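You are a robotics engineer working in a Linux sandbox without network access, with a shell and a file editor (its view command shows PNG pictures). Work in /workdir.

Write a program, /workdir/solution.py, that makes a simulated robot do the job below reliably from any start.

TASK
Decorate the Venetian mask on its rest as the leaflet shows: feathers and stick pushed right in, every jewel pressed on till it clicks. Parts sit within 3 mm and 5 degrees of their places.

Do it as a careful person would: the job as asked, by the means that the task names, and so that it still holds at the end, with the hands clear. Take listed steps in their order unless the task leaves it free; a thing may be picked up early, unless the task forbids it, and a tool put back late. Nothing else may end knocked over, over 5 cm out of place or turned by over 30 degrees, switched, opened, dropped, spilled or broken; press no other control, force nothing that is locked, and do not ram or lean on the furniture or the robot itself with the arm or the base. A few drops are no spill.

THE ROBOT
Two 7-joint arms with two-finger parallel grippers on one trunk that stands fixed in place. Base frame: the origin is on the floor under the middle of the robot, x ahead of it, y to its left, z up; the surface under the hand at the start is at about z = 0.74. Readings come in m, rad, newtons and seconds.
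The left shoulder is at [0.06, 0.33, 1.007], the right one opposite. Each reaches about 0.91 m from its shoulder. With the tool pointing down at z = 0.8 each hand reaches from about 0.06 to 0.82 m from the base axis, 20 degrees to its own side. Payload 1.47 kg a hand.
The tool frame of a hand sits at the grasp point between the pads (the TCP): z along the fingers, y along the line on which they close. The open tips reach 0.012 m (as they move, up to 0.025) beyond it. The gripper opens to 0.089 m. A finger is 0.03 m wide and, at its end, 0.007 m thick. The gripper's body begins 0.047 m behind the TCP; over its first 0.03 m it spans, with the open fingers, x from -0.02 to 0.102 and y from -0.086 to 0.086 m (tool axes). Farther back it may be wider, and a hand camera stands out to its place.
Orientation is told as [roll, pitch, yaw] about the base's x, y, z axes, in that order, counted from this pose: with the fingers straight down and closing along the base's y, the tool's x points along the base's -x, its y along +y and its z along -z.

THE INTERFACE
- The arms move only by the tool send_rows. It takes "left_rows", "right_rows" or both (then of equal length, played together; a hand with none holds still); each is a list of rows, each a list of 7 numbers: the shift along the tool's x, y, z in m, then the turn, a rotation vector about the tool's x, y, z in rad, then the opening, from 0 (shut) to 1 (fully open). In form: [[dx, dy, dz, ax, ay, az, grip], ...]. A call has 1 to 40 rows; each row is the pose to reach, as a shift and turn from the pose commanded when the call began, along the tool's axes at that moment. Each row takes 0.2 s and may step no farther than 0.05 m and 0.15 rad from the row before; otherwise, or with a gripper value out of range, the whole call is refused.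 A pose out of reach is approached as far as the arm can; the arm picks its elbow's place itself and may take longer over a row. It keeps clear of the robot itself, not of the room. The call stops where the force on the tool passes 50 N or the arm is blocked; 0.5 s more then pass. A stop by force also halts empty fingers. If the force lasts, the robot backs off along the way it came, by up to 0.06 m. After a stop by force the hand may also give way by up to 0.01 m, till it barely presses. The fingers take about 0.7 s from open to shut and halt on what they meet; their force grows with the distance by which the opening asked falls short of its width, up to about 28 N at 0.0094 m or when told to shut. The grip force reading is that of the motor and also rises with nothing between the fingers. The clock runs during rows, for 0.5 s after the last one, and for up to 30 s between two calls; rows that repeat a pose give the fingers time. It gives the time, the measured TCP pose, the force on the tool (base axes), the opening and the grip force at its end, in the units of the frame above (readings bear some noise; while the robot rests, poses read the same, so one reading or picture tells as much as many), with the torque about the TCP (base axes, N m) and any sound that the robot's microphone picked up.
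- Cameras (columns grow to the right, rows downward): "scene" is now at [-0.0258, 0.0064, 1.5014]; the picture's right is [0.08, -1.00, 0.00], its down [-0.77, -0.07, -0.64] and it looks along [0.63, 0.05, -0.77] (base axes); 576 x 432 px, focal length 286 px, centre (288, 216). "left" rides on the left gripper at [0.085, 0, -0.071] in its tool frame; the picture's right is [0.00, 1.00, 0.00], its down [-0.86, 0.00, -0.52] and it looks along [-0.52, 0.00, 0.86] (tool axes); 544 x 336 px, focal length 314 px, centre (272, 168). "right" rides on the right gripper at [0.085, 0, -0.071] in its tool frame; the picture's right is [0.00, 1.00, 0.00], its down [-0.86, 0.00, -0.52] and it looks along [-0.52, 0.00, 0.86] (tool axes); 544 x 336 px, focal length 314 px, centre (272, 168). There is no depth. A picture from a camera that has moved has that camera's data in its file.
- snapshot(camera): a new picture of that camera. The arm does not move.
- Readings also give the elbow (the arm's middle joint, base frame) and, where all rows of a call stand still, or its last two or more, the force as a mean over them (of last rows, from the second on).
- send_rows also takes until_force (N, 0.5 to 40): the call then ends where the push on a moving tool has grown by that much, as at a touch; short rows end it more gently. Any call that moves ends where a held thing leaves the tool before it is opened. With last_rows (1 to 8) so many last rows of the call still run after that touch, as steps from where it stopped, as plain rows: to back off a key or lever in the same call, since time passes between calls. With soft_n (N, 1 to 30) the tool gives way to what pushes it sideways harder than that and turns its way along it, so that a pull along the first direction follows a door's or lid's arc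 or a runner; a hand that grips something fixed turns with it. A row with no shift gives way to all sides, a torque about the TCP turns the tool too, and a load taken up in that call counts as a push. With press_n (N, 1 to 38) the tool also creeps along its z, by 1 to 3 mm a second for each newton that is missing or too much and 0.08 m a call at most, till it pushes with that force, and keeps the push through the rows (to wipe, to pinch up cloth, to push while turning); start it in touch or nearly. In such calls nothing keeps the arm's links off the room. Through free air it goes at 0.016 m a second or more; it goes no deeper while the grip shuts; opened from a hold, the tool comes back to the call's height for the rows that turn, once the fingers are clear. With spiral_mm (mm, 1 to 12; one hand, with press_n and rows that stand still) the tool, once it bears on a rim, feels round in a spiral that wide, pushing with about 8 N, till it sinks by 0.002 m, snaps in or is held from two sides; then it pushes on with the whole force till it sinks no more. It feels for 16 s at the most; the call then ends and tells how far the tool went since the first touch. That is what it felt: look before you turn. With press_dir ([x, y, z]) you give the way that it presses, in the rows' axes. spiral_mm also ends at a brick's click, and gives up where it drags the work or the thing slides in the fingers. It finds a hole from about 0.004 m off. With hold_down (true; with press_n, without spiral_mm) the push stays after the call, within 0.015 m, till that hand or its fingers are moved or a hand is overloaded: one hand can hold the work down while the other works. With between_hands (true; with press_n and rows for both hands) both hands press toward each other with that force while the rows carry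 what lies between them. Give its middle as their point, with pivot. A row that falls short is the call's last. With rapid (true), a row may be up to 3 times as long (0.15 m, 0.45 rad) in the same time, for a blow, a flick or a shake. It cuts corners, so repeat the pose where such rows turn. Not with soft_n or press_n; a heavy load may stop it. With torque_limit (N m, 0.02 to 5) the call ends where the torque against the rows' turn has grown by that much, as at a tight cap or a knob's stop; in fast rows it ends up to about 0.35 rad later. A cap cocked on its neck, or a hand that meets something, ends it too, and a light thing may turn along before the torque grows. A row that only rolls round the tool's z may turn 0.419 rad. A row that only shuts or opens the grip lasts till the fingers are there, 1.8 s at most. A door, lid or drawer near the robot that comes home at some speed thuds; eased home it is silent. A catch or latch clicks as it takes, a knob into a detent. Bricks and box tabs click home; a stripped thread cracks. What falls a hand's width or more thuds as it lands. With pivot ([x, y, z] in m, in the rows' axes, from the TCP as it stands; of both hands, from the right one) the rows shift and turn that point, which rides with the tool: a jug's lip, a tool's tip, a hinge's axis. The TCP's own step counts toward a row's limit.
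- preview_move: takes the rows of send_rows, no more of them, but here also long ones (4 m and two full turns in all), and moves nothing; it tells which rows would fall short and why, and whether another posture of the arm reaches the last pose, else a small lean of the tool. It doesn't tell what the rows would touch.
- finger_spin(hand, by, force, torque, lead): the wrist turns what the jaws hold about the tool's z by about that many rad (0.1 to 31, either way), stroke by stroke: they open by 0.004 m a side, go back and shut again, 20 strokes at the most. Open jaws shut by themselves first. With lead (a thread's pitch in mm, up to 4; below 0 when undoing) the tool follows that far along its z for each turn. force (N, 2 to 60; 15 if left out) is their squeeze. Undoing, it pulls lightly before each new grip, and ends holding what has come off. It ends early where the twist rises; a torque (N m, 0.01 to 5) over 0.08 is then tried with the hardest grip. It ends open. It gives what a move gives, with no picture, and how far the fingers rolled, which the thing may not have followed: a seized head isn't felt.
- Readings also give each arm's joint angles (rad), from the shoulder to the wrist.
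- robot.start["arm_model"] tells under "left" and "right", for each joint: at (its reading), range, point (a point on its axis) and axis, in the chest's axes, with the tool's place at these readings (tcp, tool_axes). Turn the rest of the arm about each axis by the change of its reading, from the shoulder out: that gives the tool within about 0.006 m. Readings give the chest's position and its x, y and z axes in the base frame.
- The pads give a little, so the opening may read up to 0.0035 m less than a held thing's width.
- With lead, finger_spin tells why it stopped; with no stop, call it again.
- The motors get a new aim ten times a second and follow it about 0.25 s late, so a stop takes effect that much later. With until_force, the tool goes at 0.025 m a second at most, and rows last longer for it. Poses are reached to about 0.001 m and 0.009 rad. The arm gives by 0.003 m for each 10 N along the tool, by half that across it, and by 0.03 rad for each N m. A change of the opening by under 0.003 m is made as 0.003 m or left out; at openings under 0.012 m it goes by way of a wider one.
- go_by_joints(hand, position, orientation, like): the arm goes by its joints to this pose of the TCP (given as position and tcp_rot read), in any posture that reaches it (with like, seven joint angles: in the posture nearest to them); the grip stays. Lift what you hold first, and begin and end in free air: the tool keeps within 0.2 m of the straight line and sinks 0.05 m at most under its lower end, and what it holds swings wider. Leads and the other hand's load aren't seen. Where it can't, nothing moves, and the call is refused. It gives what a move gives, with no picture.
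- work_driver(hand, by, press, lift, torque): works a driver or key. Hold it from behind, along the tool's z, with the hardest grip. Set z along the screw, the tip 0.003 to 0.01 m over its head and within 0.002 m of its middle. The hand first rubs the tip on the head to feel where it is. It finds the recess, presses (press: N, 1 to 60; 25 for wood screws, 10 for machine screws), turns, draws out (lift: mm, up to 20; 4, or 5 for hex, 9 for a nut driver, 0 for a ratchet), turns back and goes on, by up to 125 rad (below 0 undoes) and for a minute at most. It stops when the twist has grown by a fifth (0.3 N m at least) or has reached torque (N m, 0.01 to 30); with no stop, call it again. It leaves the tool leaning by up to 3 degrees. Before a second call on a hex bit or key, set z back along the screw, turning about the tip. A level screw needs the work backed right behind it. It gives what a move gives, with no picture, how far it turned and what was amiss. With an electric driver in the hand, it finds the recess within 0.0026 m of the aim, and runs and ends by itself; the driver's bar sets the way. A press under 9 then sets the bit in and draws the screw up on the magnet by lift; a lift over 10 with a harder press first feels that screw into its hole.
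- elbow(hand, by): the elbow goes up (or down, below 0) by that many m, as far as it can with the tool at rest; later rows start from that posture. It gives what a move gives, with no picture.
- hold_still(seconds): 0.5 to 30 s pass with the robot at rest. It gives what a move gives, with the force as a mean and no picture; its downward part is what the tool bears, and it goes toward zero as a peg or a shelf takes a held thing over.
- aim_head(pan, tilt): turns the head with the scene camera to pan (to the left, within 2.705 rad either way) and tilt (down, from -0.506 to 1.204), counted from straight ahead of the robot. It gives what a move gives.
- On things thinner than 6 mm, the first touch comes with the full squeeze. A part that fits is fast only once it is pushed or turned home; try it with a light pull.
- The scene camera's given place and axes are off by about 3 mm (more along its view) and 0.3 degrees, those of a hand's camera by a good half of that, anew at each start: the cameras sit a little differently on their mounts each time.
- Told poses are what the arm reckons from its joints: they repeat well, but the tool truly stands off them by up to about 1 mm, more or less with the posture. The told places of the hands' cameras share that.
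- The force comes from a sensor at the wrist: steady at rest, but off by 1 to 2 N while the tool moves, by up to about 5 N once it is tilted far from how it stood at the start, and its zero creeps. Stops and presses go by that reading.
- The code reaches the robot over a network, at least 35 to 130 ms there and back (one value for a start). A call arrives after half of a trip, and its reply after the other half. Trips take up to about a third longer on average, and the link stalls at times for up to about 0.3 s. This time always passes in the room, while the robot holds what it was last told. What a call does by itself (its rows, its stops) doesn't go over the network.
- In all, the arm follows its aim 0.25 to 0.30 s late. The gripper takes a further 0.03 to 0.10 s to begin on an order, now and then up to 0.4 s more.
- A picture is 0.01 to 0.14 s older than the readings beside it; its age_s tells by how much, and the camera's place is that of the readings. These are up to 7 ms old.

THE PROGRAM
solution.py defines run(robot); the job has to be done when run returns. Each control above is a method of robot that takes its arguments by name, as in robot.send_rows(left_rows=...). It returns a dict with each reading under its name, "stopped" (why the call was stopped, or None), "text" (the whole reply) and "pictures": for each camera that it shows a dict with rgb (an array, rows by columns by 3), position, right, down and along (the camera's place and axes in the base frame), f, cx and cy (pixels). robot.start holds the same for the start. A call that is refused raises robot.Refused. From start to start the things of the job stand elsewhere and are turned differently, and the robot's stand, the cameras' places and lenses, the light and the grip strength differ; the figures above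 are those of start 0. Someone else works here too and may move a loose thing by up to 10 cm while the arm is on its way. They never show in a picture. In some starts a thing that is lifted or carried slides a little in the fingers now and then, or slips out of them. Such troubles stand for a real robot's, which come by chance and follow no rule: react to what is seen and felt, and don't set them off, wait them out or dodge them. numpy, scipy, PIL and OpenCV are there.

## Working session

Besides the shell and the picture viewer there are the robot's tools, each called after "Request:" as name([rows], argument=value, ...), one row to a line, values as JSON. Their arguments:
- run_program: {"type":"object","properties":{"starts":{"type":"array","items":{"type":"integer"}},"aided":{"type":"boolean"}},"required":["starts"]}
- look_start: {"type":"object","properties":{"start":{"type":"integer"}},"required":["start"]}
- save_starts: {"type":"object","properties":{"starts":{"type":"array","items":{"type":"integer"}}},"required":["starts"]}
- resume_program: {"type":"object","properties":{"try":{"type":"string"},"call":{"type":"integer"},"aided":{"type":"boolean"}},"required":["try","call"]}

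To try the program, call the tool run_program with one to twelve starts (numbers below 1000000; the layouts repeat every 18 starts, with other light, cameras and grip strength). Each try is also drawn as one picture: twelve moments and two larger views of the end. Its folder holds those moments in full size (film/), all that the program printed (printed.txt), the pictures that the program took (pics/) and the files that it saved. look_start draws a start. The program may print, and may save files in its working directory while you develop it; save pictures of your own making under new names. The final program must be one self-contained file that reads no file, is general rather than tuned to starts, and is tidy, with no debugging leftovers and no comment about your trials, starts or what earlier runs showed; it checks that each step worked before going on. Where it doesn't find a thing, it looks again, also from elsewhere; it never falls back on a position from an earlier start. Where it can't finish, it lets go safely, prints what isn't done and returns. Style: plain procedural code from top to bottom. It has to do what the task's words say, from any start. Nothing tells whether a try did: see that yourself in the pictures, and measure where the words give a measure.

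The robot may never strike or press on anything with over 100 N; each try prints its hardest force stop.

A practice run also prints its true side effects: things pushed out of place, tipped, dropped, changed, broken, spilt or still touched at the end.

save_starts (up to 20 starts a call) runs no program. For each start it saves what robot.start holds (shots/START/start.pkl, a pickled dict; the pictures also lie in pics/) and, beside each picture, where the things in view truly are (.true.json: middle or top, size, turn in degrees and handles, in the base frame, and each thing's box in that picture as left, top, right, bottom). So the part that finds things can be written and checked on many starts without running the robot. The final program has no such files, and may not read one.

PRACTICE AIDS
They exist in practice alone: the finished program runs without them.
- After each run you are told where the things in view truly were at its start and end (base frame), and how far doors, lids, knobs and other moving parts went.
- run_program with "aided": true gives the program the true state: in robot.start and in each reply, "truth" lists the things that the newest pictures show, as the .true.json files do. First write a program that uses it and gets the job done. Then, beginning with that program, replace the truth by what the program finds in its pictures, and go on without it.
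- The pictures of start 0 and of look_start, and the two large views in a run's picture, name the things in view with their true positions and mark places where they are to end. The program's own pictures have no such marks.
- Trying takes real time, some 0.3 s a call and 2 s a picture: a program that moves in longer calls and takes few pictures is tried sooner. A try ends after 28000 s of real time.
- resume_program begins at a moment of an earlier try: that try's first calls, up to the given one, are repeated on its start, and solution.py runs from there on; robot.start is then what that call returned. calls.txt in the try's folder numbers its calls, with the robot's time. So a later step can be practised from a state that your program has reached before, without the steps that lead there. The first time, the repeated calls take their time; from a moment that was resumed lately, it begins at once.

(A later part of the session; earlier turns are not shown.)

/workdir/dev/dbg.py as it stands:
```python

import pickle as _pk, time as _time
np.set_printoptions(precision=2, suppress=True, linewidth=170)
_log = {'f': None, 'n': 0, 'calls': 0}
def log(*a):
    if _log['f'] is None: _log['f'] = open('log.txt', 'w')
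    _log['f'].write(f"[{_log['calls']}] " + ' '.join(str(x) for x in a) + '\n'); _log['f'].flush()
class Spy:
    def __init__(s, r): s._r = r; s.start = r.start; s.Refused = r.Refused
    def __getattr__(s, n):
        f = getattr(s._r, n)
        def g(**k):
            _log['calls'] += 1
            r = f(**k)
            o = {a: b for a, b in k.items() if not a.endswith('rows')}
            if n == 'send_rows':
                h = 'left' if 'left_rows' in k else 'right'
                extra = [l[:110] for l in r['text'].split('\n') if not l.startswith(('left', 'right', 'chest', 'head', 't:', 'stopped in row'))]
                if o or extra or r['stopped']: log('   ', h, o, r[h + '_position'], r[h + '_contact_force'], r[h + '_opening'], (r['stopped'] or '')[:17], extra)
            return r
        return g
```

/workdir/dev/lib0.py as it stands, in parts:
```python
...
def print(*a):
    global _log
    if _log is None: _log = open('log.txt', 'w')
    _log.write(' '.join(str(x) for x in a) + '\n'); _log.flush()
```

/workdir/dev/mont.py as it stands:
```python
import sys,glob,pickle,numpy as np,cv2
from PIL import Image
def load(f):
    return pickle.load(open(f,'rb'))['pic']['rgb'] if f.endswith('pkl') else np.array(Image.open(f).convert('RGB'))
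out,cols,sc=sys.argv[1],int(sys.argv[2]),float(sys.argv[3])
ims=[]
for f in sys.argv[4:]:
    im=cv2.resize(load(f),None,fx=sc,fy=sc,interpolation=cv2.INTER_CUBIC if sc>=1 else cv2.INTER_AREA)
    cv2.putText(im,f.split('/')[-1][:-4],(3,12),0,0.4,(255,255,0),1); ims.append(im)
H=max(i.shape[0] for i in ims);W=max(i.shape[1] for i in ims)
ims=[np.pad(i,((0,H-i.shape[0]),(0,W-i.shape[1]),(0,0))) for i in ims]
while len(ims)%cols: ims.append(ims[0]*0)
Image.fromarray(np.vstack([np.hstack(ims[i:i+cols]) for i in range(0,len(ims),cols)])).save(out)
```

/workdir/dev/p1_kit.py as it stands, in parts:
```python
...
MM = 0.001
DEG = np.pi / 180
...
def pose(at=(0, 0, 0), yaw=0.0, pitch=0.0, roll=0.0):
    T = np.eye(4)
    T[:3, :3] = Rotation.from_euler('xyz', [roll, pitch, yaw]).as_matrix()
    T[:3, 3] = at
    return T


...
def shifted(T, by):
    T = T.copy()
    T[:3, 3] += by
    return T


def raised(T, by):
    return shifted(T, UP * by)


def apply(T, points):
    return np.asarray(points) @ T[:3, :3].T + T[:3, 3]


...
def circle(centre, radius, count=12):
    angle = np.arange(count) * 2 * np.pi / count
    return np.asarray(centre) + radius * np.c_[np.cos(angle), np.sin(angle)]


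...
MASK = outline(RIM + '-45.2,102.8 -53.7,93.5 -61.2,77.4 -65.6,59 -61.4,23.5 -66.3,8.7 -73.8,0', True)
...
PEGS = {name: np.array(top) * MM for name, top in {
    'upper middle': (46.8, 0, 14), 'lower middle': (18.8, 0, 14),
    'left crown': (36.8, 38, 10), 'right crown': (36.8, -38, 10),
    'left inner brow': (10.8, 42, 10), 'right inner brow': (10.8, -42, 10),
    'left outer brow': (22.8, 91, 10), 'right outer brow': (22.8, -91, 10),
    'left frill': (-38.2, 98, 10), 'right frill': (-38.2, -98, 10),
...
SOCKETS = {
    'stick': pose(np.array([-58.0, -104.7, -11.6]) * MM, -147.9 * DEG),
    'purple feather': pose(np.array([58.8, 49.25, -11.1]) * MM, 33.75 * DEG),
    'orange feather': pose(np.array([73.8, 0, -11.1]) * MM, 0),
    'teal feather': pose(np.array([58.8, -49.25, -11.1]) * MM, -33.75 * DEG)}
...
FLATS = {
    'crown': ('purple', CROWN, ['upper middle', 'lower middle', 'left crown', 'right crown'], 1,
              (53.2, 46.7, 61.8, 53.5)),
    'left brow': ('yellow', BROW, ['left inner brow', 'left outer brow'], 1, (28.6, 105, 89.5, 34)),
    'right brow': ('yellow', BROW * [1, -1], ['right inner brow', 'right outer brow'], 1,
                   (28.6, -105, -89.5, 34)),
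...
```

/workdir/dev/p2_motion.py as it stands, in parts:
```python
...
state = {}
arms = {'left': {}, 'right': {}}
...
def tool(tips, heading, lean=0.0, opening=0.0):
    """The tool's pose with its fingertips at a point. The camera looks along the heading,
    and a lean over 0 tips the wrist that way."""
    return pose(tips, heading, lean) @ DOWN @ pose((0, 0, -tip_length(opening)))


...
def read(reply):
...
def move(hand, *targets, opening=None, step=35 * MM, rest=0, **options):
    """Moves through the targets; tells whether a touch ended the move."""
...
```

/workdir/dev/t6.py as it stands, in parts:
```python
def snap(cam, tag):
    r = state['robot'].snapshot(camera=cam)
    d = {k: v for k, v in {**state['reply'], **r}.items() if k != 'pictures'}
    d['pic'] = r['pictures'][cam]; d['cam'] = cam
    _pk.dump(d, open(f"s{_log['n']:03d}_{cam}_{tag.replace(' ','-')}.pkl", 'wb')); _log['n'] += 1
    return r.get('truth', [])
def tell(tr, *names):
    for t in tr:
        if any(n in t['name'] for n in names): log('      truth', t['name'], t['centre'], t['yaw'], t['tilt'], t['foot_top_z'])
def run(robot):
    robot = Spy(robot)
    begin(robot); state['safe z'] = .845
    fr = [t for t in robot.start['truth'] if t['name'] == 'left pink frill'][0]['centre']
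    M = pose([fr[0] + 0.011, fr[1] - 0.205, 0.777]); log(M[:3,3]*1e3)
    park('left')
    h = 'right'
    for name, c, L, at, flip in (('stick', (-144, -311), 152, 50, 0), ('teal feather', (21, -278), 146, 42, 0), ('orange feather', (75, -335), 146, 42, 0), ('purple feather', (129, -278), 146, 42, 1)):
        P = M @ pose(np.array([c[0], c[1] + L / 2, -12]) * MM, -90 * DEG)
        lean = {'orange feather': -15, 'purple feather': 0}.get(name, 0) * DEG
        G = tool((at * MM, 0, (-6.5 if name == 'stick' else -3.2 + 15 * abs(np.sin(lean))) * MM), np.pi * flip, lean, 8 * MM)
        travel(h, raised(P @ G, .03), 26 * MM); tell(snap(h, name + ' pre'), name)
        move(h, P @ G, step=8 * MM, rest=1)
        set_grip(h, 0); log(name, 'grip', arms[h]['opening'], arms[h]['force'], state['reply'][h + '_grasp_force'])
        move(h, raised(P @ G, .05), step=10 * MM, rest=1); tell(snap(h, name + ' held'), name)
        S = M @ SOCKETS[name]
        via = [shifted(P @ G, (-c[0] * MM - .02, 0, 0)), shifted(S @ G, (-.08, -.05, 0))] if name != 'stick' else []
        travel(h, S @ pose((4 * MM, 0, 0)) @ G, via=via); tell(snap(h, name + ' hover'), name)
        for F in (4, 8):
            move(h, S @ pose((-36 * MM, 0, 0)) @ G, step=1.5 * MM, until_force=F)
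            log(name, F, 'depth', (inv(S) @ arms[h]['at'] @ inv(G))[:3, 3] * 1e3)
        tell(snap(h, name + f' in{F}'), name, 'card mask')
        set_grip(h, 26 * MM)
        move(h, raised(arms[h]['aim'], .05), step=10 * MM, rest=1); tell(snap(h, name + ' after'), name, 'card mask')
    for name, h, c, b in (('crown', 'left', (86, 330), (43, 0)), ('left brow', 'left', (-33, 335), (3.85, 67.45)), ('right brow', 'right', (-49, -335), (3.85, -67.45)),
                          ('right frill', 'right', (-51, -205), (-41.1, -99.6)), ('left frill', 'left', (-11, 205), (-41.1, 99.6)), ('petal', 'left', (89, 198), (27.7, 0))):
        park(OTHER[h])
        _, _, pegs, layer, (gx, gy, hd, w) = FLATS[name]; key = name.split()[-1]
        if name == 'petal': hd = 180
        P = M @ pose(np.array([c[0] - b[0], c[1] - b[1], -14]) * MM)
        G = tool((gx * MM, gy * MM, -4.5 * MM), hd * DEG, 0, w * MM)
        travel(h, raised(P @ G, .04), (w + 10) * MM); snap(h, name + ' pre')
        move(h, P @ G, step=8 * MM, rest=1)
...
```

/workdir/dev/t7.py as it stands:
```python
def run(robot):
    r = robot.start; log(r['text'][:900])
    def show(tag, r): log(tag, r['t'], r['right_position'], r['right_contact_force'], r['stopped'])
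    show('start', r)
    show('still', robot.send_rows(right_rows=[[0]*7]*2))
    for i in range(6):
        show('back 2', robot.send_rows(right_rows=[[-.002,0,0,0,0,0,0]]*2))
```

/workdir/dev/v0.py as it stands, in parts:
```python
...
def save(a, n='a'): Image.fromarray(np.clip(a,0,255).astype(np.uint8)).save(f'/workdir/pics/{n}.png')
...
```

```bash
cd /workdir
python3 - <<'E'
s=open('dev/t6.py').read()
s=s.replace("{'orange feather': -15, 'purple feather': 0}","{'orange feather': -15, 'teal feather': -15, 'purple feather': 15}")
s=s.replace("for F in (4, 8):","for F in (5, 9):")
s=s.replace("    h = 'right'\n","""    h = 'right'
    rs = np.random.RandomState(0); acc = np.zeros(3); p0 = np.array(state['reply']['right_position'])
    for n, size in ((1, 2.2), (1, 4), (1, 10), (3, 3), (1, 1.1)):
        out = []
        for i in range(6):
            d = size * (1 + .3 * rs.rand(3)) * (-1) ** i * MM; acc += d * n
            r = robot.send_rows(right_rows=[list(d * k * [-1, 1, -1]) + [0, 0, 0, 1] for k in range(1, n + 1)])
            out.append((np.array(r['right_position']) - p0 - acc) * 1e3)
        log(n, size, *np.round(out, 1))
    read(r); arms[h]['aim'] = arms[h]['at']
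""",1)
s=s.replace("        S = M @ SOCKETS[name]\n","        S = M @ SOCKETS[name]\n        if name == 'stick': M = shifted(M, (0, .0005, 0))\n")
open('dev/t6.py','w').write(s)
E
cat dev/p1_kit.py dev/p2_motion.py dev/dbg.py dev/t6.py > solution.py
```

```text
(no output)
```

Request:
run_program(starts=[0], aided=true)

```text
start 0: the program crashed; ended at 177 s after 107 calls; force stops 0; side effects: sm brow l is still touched; picture: runs/011_start0/film.png
truly, at the start (base frame, m): lilac crown middle [0.563, 0.46, 0.761], turned -90.0 degrees; pink petal middle [0.566, 0.328, 0.761], turned -90.0 degrees; left yellow brow middle [0.444, 0.465, 0.761], turned -90.0 degrees; left pink frill middle [0.466, 0.335, 0.761], turned -90.0 degrees; right yellow brow middle [0.428, -0.205, 0.761], turned -90.0 degrees; right pink frill middle [0.426, -0.075, 0.761], turned -90.0 degrees; purple feather middle [0.606, -0.148, 0.765], turned -180.0 degrees; orange feather middle [0.552, -0.205, 0.765], turned -180.0 degrees; teal feather middle [0.498, -0.148, 0.765], turned -180.0 degrees; gold stick middle [0.333, -0.181, 0.765], turned -180.0 degrees; red jewel middle [0.363, 0.192, 0.758], turned -90.0 degrees; card mask middle [0.477, 0.13, 0.774], turned -90.0 degrees; mask work board middle [0.458, 0.13, 0.758], turned -90.0 degrees; mask leaflet middle [0.784, 0.237, 0.873], turned -93.0 degrees
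truly, at the end (base frame, m): lilac crown middle [0.561, 0.461, 0.761], turned -90.0 degrees; pink petal middle [0.565, 0.328, 0.761], turned -90.0 degrees; left yellow brow middle [0.444, 0.464, 0.81], turned -89.0 degrees; left pink frill middle [0.465, 0.335, 0.761], turned -90.0 degrees; right yellow brow middle [0.427, -0.205, 0.761], turned -90.0 degrees; right pink frill middle [0.425, -0.075, 0.761], turned -90.0 degrees; purple feather middle [0.576, 0.208, 0.764], turned -56.0 degrees; orange feather middle [0.601, 0.13, 0.764], turned -90.0 degrees; teal feather middle [0.576, 0.05, 0.764], turned -126.0 degrees; gold stick middle [0.371, -0.004, 0.762], turned 122.0 degrees; red jewel middle [0.362, 0.192, 0.758], turned -90.0 degrees; red tape gun middle [0.487, -0.636, 0.769], turned 10.0 degrees; brown carton left bottom flap middle [0.408, -0.81, 0.748], turned to 0.0 degrees (shut 90.0, open 0.0); brown carton front bottom flap middle [0.404, -0.845, 0.742], turned to 0.0 degrees (shut 90.0, open 0.0); brown carton left wall middle [0.493, -0.81, 0.748], turned to 2.0 degrees (shut 90.0, open 0.0); mask work board middle [0.457, 0.13, 0.758], turned -90.0 degrees
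truly, parts that move: brown carton left bottom flap turns from 90 (shut) to 0 (open) degrees: 0 at the start, 0 to 0 on the way, 0 at the end; brown carton front bottom flap turns from 90 (shut) to 0 (open) degrees: 0 at the start, 0 to 0 on the way, 0 at the end; brown carton left wall turns from 90 (shut) to 0 (open) degrees: 2 at the start, 2 to 2 on the way, 2 at the end
Traceback (most recent call last):
  File "solution.py", line 385, in run
    move(h, raised(P @ G, .05), step=10 * MM, rest=1); tell(snap(h, name + ' held'), key)
                                                       ~~~~^^^^^^^^^^^^^^^^^^^^^^^^^^^^^^
  File "solution.py", line 340, in tell
    if any(n in t['name'] for n in names): log('      truth', t['name'], t['centre'], t['yaw'], t['tilt'], t['foot_top_z'])
                                                                                      ~^^^^^^^
KeyError: 'yaw'
```

```bash
cd /workdir && cat $(ls -d runs/* | tail -1)/log.txt | cut -c1-200 | grep -v "card mask \[0.477, 0.13, 0.774\] -90" | sed "s/'until_force'/uf/; s/stopped in row/st/; s/      truth//"
```

```text
[0] [477. 130. 777.]
[7] 1 2.2 [-0.5  0.  -0.1] [ 0.5 -0.2  0. ] [-0.1 -0.1 -0. ] [ 0.5 -0.3 -0.4] [-0.1 -0.3  0.5] [ 0.5 -0.5 -0.1]
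[13] 1 4 [ 0.1 -0.1  0.2] [ 0.1 -0.1 -0.4] [-0.3  0.3  0. ] [-0.4 -0.8 -0.1] [-0.5 -0.4 -0. ] [ 0.1 -0.4  0.1]
[19] 1 10 [-0.4 -0.  -0.1] [-0.1  0.8  1.6] [-0.1  0.4  0.4] [ 0.3 -0.1  0.9] [0.3 0.3 0.3] [ 0.6 -0.   0.6]
[25] 3 3 [-0.3 -0.3 -0.2] [ 0.2 -0.7 -0.1] [-0.5  0.1  0. ] [ 0.2 -0.4 -0.1] [ 0.1 -0.1 -0.4] [ 0.  -0.3  0.7]
[31] 1 1.1 [-0.9 -0.4  0.2] [-0.2 -0.4  0.1] [-0.5 -0.1  0.2] [-0.1 -0.1  0.6] [-0.6 -0.2  0.1] [-0.1 -0.   0.5]
[33]  gold stick [0.333, -0.181, 0.765] -180.0 0 [0.758, 0.772]
[35] stick grip 0.0085 [0.1 0.3 0.1] 27.4
[37]  gold stick [0.333, -0.181, 0.816] -180.0 0 [0.809, 0.823]
[39]  gold stick [0.351, -0.017, 0.766] 122.0 0 [0.758, 0.773]
[40]     right {uf: 5} [0.3972, 0.0108, 0.7834] [-1.0, -0.6, -0.2] 0.0085 st 22 []
[40] stick 5 depth [-23.88   0.68  -0.13]
[41]     right {uf: 9} [0.3973, 0.0109, 0.7832] [-0.9, -0.8, 0.2] 0.0085 st 5  []
[41] stick 9 depth [-23.97   0.69  -0.48]
[42]  gold stick [0.375, -0.003, 0.766] 122.0 0 [0.758, 0.773]
[42]  card mask [0.477, 0.131, 0.775] -89.0 0 [0.758, 0.791]
[45]  gold stick [0.374, -0.003, 0.762] 122.0 3 [0.751, 0.773]
[45]  card mask [0.477, 0.131, 0.774] -89.0 0 [0.758, 0.791]
[47]  teal feather [0.498, -0.148, 0.765] -180.0 0 [0.761, 0.769]
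[49] teal feather grip 0.0081 [0.1 0.7 0.1] 27.5
[51]  teal feather [0.498, -0.148, 0.815] -180.0 1 [0.811, 0.82]
[53]  teal feather [0.601, 0.038, 0.765] -124.0 1 [0.761, 0.77]
[54]     right {uf: 5} [0.5458, 0.0739, 0.791] [0.5, 0.0, -0.1] 0.0081 st 23 []
[54] teal feather 5 depth [-23.11  -0.24   0.37]
[55]     right {uf: 9} [0.5456, 0.0741, 0.791] [1.1, 0.3, -0.7] 0.0081 st 8  []
[55] teal feather 9 depth [-23.39  -0.51   0.37]
[56]  teal feather [0.577, 0.053, 0.766] -124.0 1 [0.762, 0.771]
[56]  card mask [0.477, 0.131, 0.775] -90.0 0 [0.758, 0.791]
[59]  teal feather [0.578, 0.053, 0.764] -124.0 2 [0.757, 0.771]
[59]  card mask [0.477, 0.131, 0.774] -90.0 0 [0.758, 0.791]
[61]  orange feather [0.552, -0.205, 0.765] -180.0 0 [0.761, 0.769]
[63] orange feather grip 0.0081 [ 0.2  0.7 -0.1] 27.8
[65]  orange feather [0.552, -0.205, 0.815] -180.0 0 [0.81, 0.819]
[67]  orange feather [0.63, 0.131, 0.767] -90.0 2 [0.761, 0.774]
[68]     right {uf: 5} [0.5626, 0.1299, 0.7913] [1.0, 1.0, 0.5] 0.0081 st 23 []
[68] orange feather 5 depth [-23.71  -0.5    0.67]
[69]     right {uf: 9} [0.5597, 0.1301, 0.7913] [1.2, -0.4, 0.8] 0.0081 st 8  []
[69] orange feather 9 depth [-26.51  -0.29   0.53]
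[70]  orange feather [0.598, 0.131, 0.768] -90.0 2 [0.761, 0.774]
[70]  card mask [0.475, 0.131, 0.774] -90.0 0 [0.758, 0.791]
[73]  orange feather [0.601, 0.13, 0.764] -90.0 2 [0.757, 0.771]
[73]  card mask [0.476, 0.13, 0.774] -90.0 0 [0.758, 0.791]
[75]  purple feather [0.605, -0.148, 0.765] -180.0 0 [0.761, 0.769]
[77] purple feather grip 0.0081 [ 0.   0.7 -0.2] 27.3
[79]  purple feather [0.606, -0.147, 0.815] -180.0 0 [0.811, 0.82]
[81]  purple feather [0.599, 0.223, 0.766] -56.0 0 [0.761, 0.77]
[82]     right {uf: 5} [0.5453, 0.1858, 0.7904] [-0.1, 0.1, -0.2] 0.0081 st 22 []
[82] purple feather 5 depth [-24.15  -0.28  -0.37]
[83]     right {uf: 9} [0.5452, 0.186, 0.7908] [0.7, 0.0, -0.5] 0.0081 st 5  []
[83] purple feather 9 depth [-24.27   0.03   0.24]
[84]  purple feather [0.576, 0.208, 0.767] -56.0 0 [0.763, 0.771]
[84]  card mask [0.476, 0.13, 0.775] -90.0 0 [0.758, 0.792]
[87]  purple feather [0.576, 0.208, 0.764] -56.0 2 [0.757, 0.771]
[87]  card mask [0.476, 0.13, 0.774] -90.0 0 [0.758, 0.791]
[92] crown grip 53.5 0.0488 [0.  0.  4.8] 0.1
[94]  lilac crown [0.561, 0.461, 0.761] -90.0 0 [0.759, 0.763]
[96]  lilac crown [0.561, 0.461, 0.761] -90.0 0 [0.759, 0.763]
[96]  card mask [0.476, 0.13, 0.774] -90.0 0 [0.758, 0.791]
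[97]     left {uf: 4} [0.5301, 0.1766, 0.7987] [-0.3, -0.2, 0.9] 0.0485 st 15 []
[97] crown at [-0.13 -0.44  3.85]
[101]  lilac crown [0.561, 0.461, 0.761] -90.0 0 [0.759, 0.763]
[101]  card mask [0.476, 0.13, 0.774] -90.0 0 [0.758, 0.791]
[105] left brow grip 34 0.034 [0.1 0.  0.1] 16.3
[107]  left yellow brow [0.444, 0.464, 0.81] -89.0 0 [0.808, 0.813]
[107]  right yellow brow [0.427, -0.205, 0.761] -90.0 0 [0.759, 0.763]
```

```bash
cd /workdir && cat > dev/g1.py <<'E'
exec(open('/workdir/dev/p1_kit.py').read())
from PIL import Image
S=4.5; im=np.full((int(215*S),int(310*S),3),255,np.uint8)
def px(P): P=np.asarray(P)*1e3; return np.round(np.c_[(155-P[:,1])*S,(120-P[:,0])*S]).astype(np.int32)
cv2.polylines(im,[px(MASK)],True,(150,150,150),1)
for p in PEGS.values(): cv2.fillPoly(im,[px(circle(p[:2],.0018))],(0,0,0))
for i,(n,(c,E,pegs,l,(x,y,h,w))) in enumerate(FLATS.items()):
    col={'purple':(130,0,200),'yellow':(190,150,0),'pink':(230,50,120)}[c]
    cv2.polylines(im,[px(E)],True,col,2)
    if 'left' in n: continue
    for s in (1,-1):
        R=np.array([[-15,s*w/2,0],[15,s*w/2,0],[15,s*(w/2+7),0],[-15,s*(w/2+7),0]])*MM
        cv2.polylines(im,[px(apply(pose((x*MM,y*MM,0),h*DEG),R))],True,col,1)
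Image.fromarray(im).save('/workdir/pics/a.png')
E
rm -f pics/a.png pics/b.png; python3 dev/g1.py; python3 dev/mont.py pics/b.png 3 1 runs/011_start0/*crown-pre* runs/011_start0/*brow-held*  runs/011_start0/*crown-hover* runs/011_start0/*purple-feather-hover* runs/011_start0/*orange-feather-hover* runs/011_start0/*teal-feather-after*
```

```text
(no output)
```

View /workdir/pics/a.png

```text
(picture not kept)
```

View /workdir/pics/b.png

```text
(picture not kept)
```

```bash
cd /workdir
sed -i 's/(53.2, 46.7, 61.8, 53.5)/(57, 49.5, 62, 53.1)/' dev/p1_kit.py
python3 - <<'E'
s=open('dev/t6.py').read()
s=s.replace("if any(n in t['name'] for n in names):","if 'yaw' in t and any(n in t['name'] for n in names):")
a=s.index("    fr = "); b=s.index("    for name, h, c, b in")
open('dev/t6.py','w').write(s)
open('dev/t7.py','w').write(s[:a]+"    M = pose([.4759, .1302, .777])\n"+s[b:])
E
cat dev/p1_kit.py dev/p2_motion.py dev/dbg.py dev/t7.py > solution.py
```

```text
(no output)
```

Request:
resume_program(try="011_start0", call=86, aided=true)

```text
start 0: the program crashed; ended at 475 s after 200 calls; force stops 0; side effects: none; picture: runs/012_start0/film.png
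truly, at the start (base frame, m): lilac crown middle [0.563, 0.46, 0.761], turned -90.0 degrees; pink petal middle [0.566, 0.328, 0.761], turned -90.0 degrees; left yellow brow middle [0.444, 0.465, 0.761], turned -90.0 degrees; left pink frill middle [0.466, 0.335, 0.761], turned -90.0 degrees; right yellow brow middle [0.428, -0.205, 0.761], turned -90.0 degrees; right pink frill middle [0.426, -0.075, 0.761], turned -90.0 degrees; purple feather middle [0.606, -0.148, 0.765], turned -180.0 degrees; orange feather middle [0.552, -0.205, 0.765], turned -180.0 degrees; teal feather middle [0.498, -0.148, 0.765], turned -180.0 degrees; gold stick middle [0.333, -0.181, 0.765], turned -180.0 degrees; red jewel middle [0.363, 0.192, 0.758], turned -90.0 degrees; card mask middle [0.477, 0.13, 0.774], turned -90.0 degrees; mask work board middle [0.458, 0.13, 0.758], turned -90.0 degrees; mask leaflet middle [0.784, 0.237, 0.873], turned -93.0 degrees
truly, at the end (base frame, m): lilac crown middle [0.562, 0.46, 0.761], turned -90.0 degrees; pink petal middle [0.504, 0.129, 0.779], turned -90.0 degrees; left yellow brow middle [0.487, 0.197, 0.779], turned -106.0 degrees; left pink frill middle [0.435, 0.229, 0.779], turned -89.0 degrees; right yellow brow middle [0.479, 0.061, 0.779], turned -90.0 degrees; right pink frill middle [0.434, 0.029, 0.779], turned -92.0 degrees; purple feather middle [0.578, 0.208, 0.763], turned -55.0 degrees; orange feather middle [0.602, 0.129, 0.763], turned -90.0 degrees; teal feather middle [0.577, 0.049, 0.763], turned -126.0 degrees; gold stick middle [0.37, -0.006, 0.762], turned 122.0 degrees; red jewel middle [0.495, 0.129, 0.793], turned -91.0 degrees; white pearl stud middle [0.523, 0.129, 0.794], turned 91.0 degrees; green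 jewel middle [0.513, 0.091, 0.789], turned -91.0 degrees; green jewel middle [0.513, 0.167, 0.788], turned -80.0 degrees; blue jewel middle [0.487, 0.087, 0.788], turned -91.0 degrees; blue jewel middle [0.5, 0.164, 0.786], turned -136.0 degrees
truly, parts that move: brown carton left bottom flap turns from 90 (shut) to 0 (open) degrees: 0 at the start, 0 to 0 on the way, 0 at the end; brown carton front bottom flap turns from 90 (shut) to 0 (open) degrees: 0 at the start, 0 to 0 on the way, 0 at the end; brown carton left wall turns from 90 (shut) to 0 (open) degrees: 2 at the start, 2 to 2 on the way, 2 at the end
Traceback (most recent call last):
  File "solution.py", line 370, in run
    k = [k for k, t in J.items() if col in t['name']][0]; t = J.pop(k); w = t['size'][0]; log(peg, t['name'], k, t['tilt'])
        ~~~~~~~~~~~~~~~~~~~~~~~~~~~~~~~~~~~~~~~~~~~~~^^^
IndexError: list index out of range
```

```bash
cd /workdir && cat $(ls -d runs/* | tail -1)/log.txt | cut -c1-200 | grep -v "card mask \[0.476, 0.13, 0.774\] -90" | sed "s/'until_force'/uf/; s/stopped in row/st/; s/      truth//" | grep -v "0.757\] .* 0 \[0.751" | head -120
```

```text
[5] crown grip 53.1 0.0485 [-0.5 -0.1  4.7] 0.3
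[7]  lilac crown [0.561, 0.46, 0.761] -90.0 0 [0.759, 0.763]
[9]  lilac crown [0.561, 0.46, 0.761] -90.0 0 [0.759, 0.763]
[10]     left {uf: 4} [0.5333, 0.1793, 0.7984] [-0.1, 0.3, 0.4] 0.0485 st 15 []
[10] crown at [ 0.35 -0.33  3.78]
[14]  lilac crown [0.561, 0.46, 0.761] -90.0 0 [0.759, 0.763]
[18] left brow grip 34 0.034 [ 0.2 -0.1  0.1] 18.8
[20]  left yellow brow [0.443, 0.465, 0.811] -89.0 0 [0.809, 0.813]
[20]  right yellow brow [0.427, -0.205, 0.761] -90.0 0 [0.759, 0.763]
[22]  left yellow brow [0.481, 0.197, 0.797] -89.0 0 [0.795, 0.8]
[22]  right yellow brow [0.427, -0.205, 0.761] -90.0 0 [0.759, 0.763]
[23]     left {uf: 4} [0.5049, 0.2353, 0.81] [0.0, 0.1, -0.2] 0.034 st 8  []
[23] left brow at [ 0.14  0.2  12.94]
[24]     left {'press_n': 8, 'spiral_mm': 3} [0.5063, 0.2361, 0.8035] [-0.1, 0.3, 0.5] 0.034 st 2  ['the left tool went since the first touch: [0.001, 0.0006, -0.0054]']
[24] left brow at [1.24 0.69 8.62]
[28]  left yellow brow [0.481, 0.197, 0.788] -94.0 16 [0.765, 0.81]
[28]  right yellow brow [0.427, -0.205, 0.761] -90.0 0 [0.759, 0.763]
[33] right brow grip 34 0.034 [ 0.3  0.1 -0.4] 16.5
[35]  left yellow brow [0.481, 0.197, 0.788] -94.0 16 [0.765, 0.81]
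[35]  right yellow brow [0.427, -0.205, 0.812] -91.0 1 [0.809, 0.815]
[37]  left yellow brow [0.481, 0.197, 0.788] -94.0 16 [0.765, 0.81]
[37]  right yellow brow [0.479, 0.064, 0.797] -91.0 0 [0.795, 0.799]
[38]     right {uf: 4} [0.5037, 0.0251, 0.802] [0.1, 0.1, 0.3] 0.034 st 14 []
[38] right brow at [-0.91 -0.13  5.1 ]
[42]  left yellow brow [0.481, 0.197, 0.788] -94.0 16 [0.765, 0.81]
[42]  right yellow brow [0.479, 0.063, 0.779] -91.0 0 [0.777, 0.781]
[46] right frill grip 36.3 0.0366 [ 0.1  0.4 -0.1] 15.9
[48]  left pink frill [0.465, 0.335, 0.761] -90.0 0 [0.759, 0.763]
[48]  right pink frill [0.424, -0.076, 0.811] -91.0 0 [0.809, 0.813]
[50]  left pink frill [0.465, 0.335, 0.761] -90.0 0 [0.759, 0.763]
[50]  right pink frill [0.434, 0.03, 0.797] -91.0 0 [0.795, 0.799]
[51]     right {uf: 4} [0.4244, 0.0339, 0.8018] [-0.2, -0.1, 0.5] 0.0366 st 15 []
[51] right frill at [ 0.41 -0.05  4.88]
[55]  left pink frill [0.465, 0.335, 0.761] -90.0 0 [0.759, 0.763]
[55]  right pink frill [0.435, 0.03, 0.779] -91.0 0 [0.777, 0.781]
[60] left frill grip 36.3 0.0366 [ 0.  -0.2 -0.1] 16.2
[62]  left pink frill [0.463, 0.336, 0.811] -88.0 0 [0.809, 0.813]
[62]  right pink frill [0.435, 0.03, 0.779] -91.0 0 [0.777, 0.781]
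[64]  left pink frill [0.434, 0.231, 0.797] -88.0 0 [0.795, 0.8]
[64]  right pink frill [0.435, 0.03, 0.779] -91.0 0 [0.777, 0.781]
[65]     left {uf: 4} [0.4241, 0.2258, 0.801] [0.0, -0.2, 0.6] 0.0366 st 14 []
[65] left frill at [-0.27 -0.97  4.63]
[69]  left pink frill [0.434, 0.23, 0.779] -88.0 0 [0.777, 0.781]
[69]  right pink frill [0.434, 0.031, 0.779] -91.0 0 [0.777, 0.781]
[73] petal grip 46.2 0.0459 [ 0.2 -0.2  0.1] 16.1
[75]  pink petal [0.565, 0.33, 0.811] -90.0 0 [0.809, 0.813]
[77]  pink petal [0.504, 0.131, 0.796] -90.0 0 [0.794, 0.798]
[77]  card mask [0.476, 0.131, 0.774] -90.0 0 [0.758, 0.791]
[78]     left {uf: 4} [0.5044, 0.1302, 0.8002] [0.1, -0.1, 0.1] 0.0459  []
[78] petal at [0.16 0.05 4.62]
[82]  pink petal [0.504, 0.131, 0.779] -90.0 0 [0.777, 0.781]
[82]  card mask [0.476, 0.131, 0.774] -90.0 0 [0.758, 0.791]
[88] lower middle red jewel (0.362, 0.192, 0.758) 0
[92] red grip 0.019 0.0189 [ 0.2 -0.1  0.3] 28.0
[94]  red jewel [0.494, 0.132, 0.809] -90.0 0 [0.802, 0.816]
[96]     left {uf: 3} [0.4952, 0.1299, 0.8142] [0.4, -0.2, 0.4] 0.0189 st 8  []
[96] red at [ 0.5  -0.22 -3.  ]
[97]     left {uf: 8} [0.4954, 0.1299, 0.8142] [-0.3, -0.3, 0.7] 0.0189 st 6  []
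[97] red at [ 0.7  -0.22 -3.  ]
[98]     left {uf: 16} [0.4957, 0.1298, 0.8142] [0.2, -0.1, 0.6] 0.0189 st 9  []
[98] red at [ 1.  -0.4 -3. ]
[99]     left {uf: 35} [0.4973, 0.1299, 0.8071] [1.8, -2.0, 0.5] 0.0189 st 22 ['heard: snap']
[99] red at [  2.65  -0.38 -10.1 ]
[103]  red jewel [0.495, 0.131, 0.793] -90.0 0 [0.785, 0.8]
[103]  card mask [0.476, 0.131, 0.774] -90.0 0 [0.758, 0.791]
[103] upper middle white pearl stud (0.3, 0.413, 0.758) 0
[107] pearl grip 0.014 0.0141 [ 0.1 -0.2  0.3] 28.1
[109]  white pearl stud [0.522, 0.132, 0.808] 91.0 1 [0.8, 0.815]
[111]     left {uf: 3} [0.5229, 0.1305, 0.8152] [-0.1, -0.5, 0.3] 0.0141 st 6  []
[111] pearl at [ 0.15  0.25 -1.97]
[112]     left {'press_n': 30, 'spiral_mm': 3} [0.5221, 0.129, 0.8145] [0.2, -0.1, 0.2] 0.0141 st 2  ['the left tool went since the first touch: [-0.0012, -0.0012, -0.0007]']
[112] pearl at [ 0.26 -1.46 -2.65]
[116]  white pearl stud [0.523, 0.13, 0.794] 91.0 0 [0.787, 0.801]
[116] right crown green jewel (0.362, 0.237, 0.757) 0
[120] green grip 0.014 0.0141 [ 0.  -0.5  0.1] 27.9
[122]  green jewel [0.512, 0.093, 0.803] -90.0 0 [0.797, 0.809]
[124]     left {uf: 3} [0.5127, 0.0918, 0.8104] [0.4, -0.8, 0.5] 0.0141 st 8  []
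[124] green at [ 0.03 -0.4  -2.77]
[125]     left {uf: 8} [0.513, 0.0917, 0.8104] [0.1, -0.2, 0.4] 0.0141 st 6  []
[125] green at [ 0.33 -0.5  -2.77]
[126]     left {uf: 16} [0.513, 0.0913, 0.8104] [0.0, 0.0, 0.8] 0.0141 st 10 []
[126] green at [ 0.33 -0.9  -2.77]
[127]     left {uf: 35} [0.5136, 0.0913, 0.8075] [-0.6, -0.2, 3.5] 0.0141 st 21 []
[127] green at [ 0.9  -0.98 -5.67]
[131]  green jewel [0.512, 0.093, 0.789] -91.0 0 [0.783, 0.795]
[131]  card mask [0.476, 0.131, 0.774] -90.0 0 [0.758, 0.791]
[131] left crown green jewel (0.305, 0.222, 0.757) 0
[135] green grip 0.014 0.0137 [-0.1 -0.2  0.6] 28.0
[137]  green jewel [0.512, 0.093, 0.789] -91.0 0 [0.783, 0.795]
[137]  green jewel [0.514, 0.168, 0.807] -80.0 0 [0.801, 0.813]
[139]     left {uf: 3} [0.5122, 0.1672, 0.8102] [-0.3, -0.1, 0.2] 0.0137 st 8  []
[139] green at [-0.6  -1.05 -2.97]
[140]     left {'press_n': 30, 'spiral_mm': 3} [0.5117, 0.1672, 0.805] [-0.6, -0.3, 1.7] 0.0137 st 2  ['the left tool went since the first touch: [-0.0008, 0.0004, -0.005]', 'heard: snap']
[140] green at [-2.36  0.2  -8.1 ]
[144]  green jewel [0.513, 0.093, 0.789] -90.0 0 [0.783, 0.795]
[144]  green jewel [0.513, 0.169, 0.788] -79.0 0 [0.781, 0.794]
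[144] right inner brow blue jewel (0.362, 0.282, 0.757) 0
[148] blue grip 0.014 0.0141 [0.  0.  0.2] 28.0
[150]  blue jewel [0.487, 0.09, 0.804] -90.0 0 [0.797, 0.81]
[152]     left {uf: 3} [0.4871, 0.0881, 0.8095] [-0.1, -0.4, 0.4] 0.0141 st 8  []
[152] blue at [ 0.4  -0.05 -3.67]
[153]     left {uf: 8} [0.4873, 0.088, 0.8095] [-0.5, 0.1, 1.0] 0.0141 st 6  []
[153] blue at [ 0.6  -0.15 -3.67]
[154]     left {uf: 16} [0.4871, 0.0878, 0.8083] [-0.4, -0.3, 0.7] 0.0141 st 9  ['heard: snap']
[154] blue at [ 0.4  -0.35 -4.87]
[155]     left {uf: 35} [0.4876, 0.0878, 0.8074] [-0.3, 0.0, 1.3] 0.0141 st 18 []
[155] blue at [ 0.9  -0.48 -5.77]
[159]  blue jewel [0.487, 0.089, 0.788] -90.0 0 [0.781, 0.794]
[159]  card mask [0.476, 0.131, 0.774] -90.0 0 [0.758, 0.791]
[159] left inner brow blue jewel (0.296, 0.308, 0.757) 0
[163] blue grip 0.014 0.0141 [-0.1 -0.2  0. ] 28.3
[165]  blue jewel [0.487, 0.089, 0.788] -90.0 0 [0.781, 0.794]
[165]  blue jewel [0.489, 0.173, 0.806] -141.0 0 [0.8, 0.812]
[167]     left {uf: 3} [0.4866, 0.1724, 0.8116] [0.0, -0.3, 0.0] 0.0141 st 6  []
[167] blue at [-0.15  0.2  -1.57]
[168]     left {'press_n': 30, 'spiral_mm': 3} [0.4857, 0.1727, 0.8098] [-1.2, -0.2, 3.3] 0.0141 st 2  ['the left tool went since the first touch: [-0.0006, 0.0008, -0.0015]']
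[168] blue at [-1.24  0.14 -3.36]
[172]  blue jewel [0.487, 0.089, 0.788] -90.0 0 [0.781, 0.794]
[172]  blue jewel [0.487, 0.173, 0.791] -145.0 6 [0.784, 0.797]
[172] right outer brow blue jewel (0.362, 0.327, 0.757) 0
```

```bash
cd /workdir && rm -f pics/a.png; python3 dev/mont.py pics/a.png 3 1 runs/012_start0/*crown-pre* runs/012_start0/*left-brow-{hover,down}* runs/012_start0/*right-frill-hover* runs/012_start0/*petal-hover* runs/012_start0/*red-{hover,down}* runs/012_start0/s04*green-{hover,after}*; python3 - <<'E'
import pickle,glob
for f in glob.glob('/workdir/runs/012_start0/*left-brow-down*')+glob.glob('/workdir/runs/012_start0/*pearl-down*')+glob.glob('/workdir/runs/012_start0/*green-down*'):
    d=pickle.load(open(f,'rb')); print(f[-24:],d['stopped'], {k:v for k,v in d.items() if not k.startswith(('left','right','chest','head','stopped','text','truth','pic','cam'))})
E
```

```text
_left_left-brow-down.pkl None {'t': 183.4, 'the left tool went since the first touch': [0.001, 0.0006, -0.0054], 'taken': ''}
s039_left_pearl-down.pkl None {'t': 331.8, 'the left tool went since the first touch': [-0.0012, -0.0012, -0.0007], 'taken': ''}
s043_left_green-down.pkl None {'t': 357.2, 'taken': ''}
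s047_left_green-down.pkl None {'t': 377.4, 'the left tool went since the first touch': [-0.0008, 0.0004, -0.005], 'heard': 'snap', 'taken': ''}
```

View /workdir/pics/a.png

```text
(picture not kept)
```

```bash
cd /workdir
python3 - <<'E'
s=open('dev/t6.py').read()
a=s.index("    fr = ")
open('dev/t7.py','w').write(s[:a]+'''    h = 'left'; P = pose((.5612 - .043, .4604, .763)); U = P @ pose(yaw=62 * DEG)
    def probe(F, u, y, tag):
        T = F @ tool((u * MM, y * MM, 0), 0, 0, 88 * MM)
        (travel if norm(arms[h]['at'][:3, 3] - T[:3, 3]) > .06 else move)(h, raised(T, .008), opening=88 * MM)
        hit = move(h, raised(T, -.006), step=MM, until_force=2)
        log('P', tag, hit, round((inv(T) @ arms[h]['at'])[2, 3] * 1e3, 1))
        if tag == (55.5, 58.6): snap(h, 'probe')
        move(h, raised(T, .008))
    for u, v in ((55.5, 58.6), (58, 58.6), (61, 58.6), (64, 58.6), (55.5, 63), (55.5, 68), (55.5, 73), (55.5, 84), (61, 56), (64, 56)):
        probe(U, u + 15, -(v - 44), (u, v))
    move(h, raised(arms[h]['aim'], .02))
    for x, y in ((77, 19), (80, 19), (84, 19), (88, 14), (92, 12), (79, 23)):
        probe(P @ pose(yaw=np.pi), -(x + 15), -(y - 44), ('xy', x, y))
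    tell(snap(h, 'end'), 'crown')
''')
E
cat dev/p1_kit.py dev/p2_motion.py dev/dbg.py dev/t7.py > solution.py
```

```text
(no output)
```

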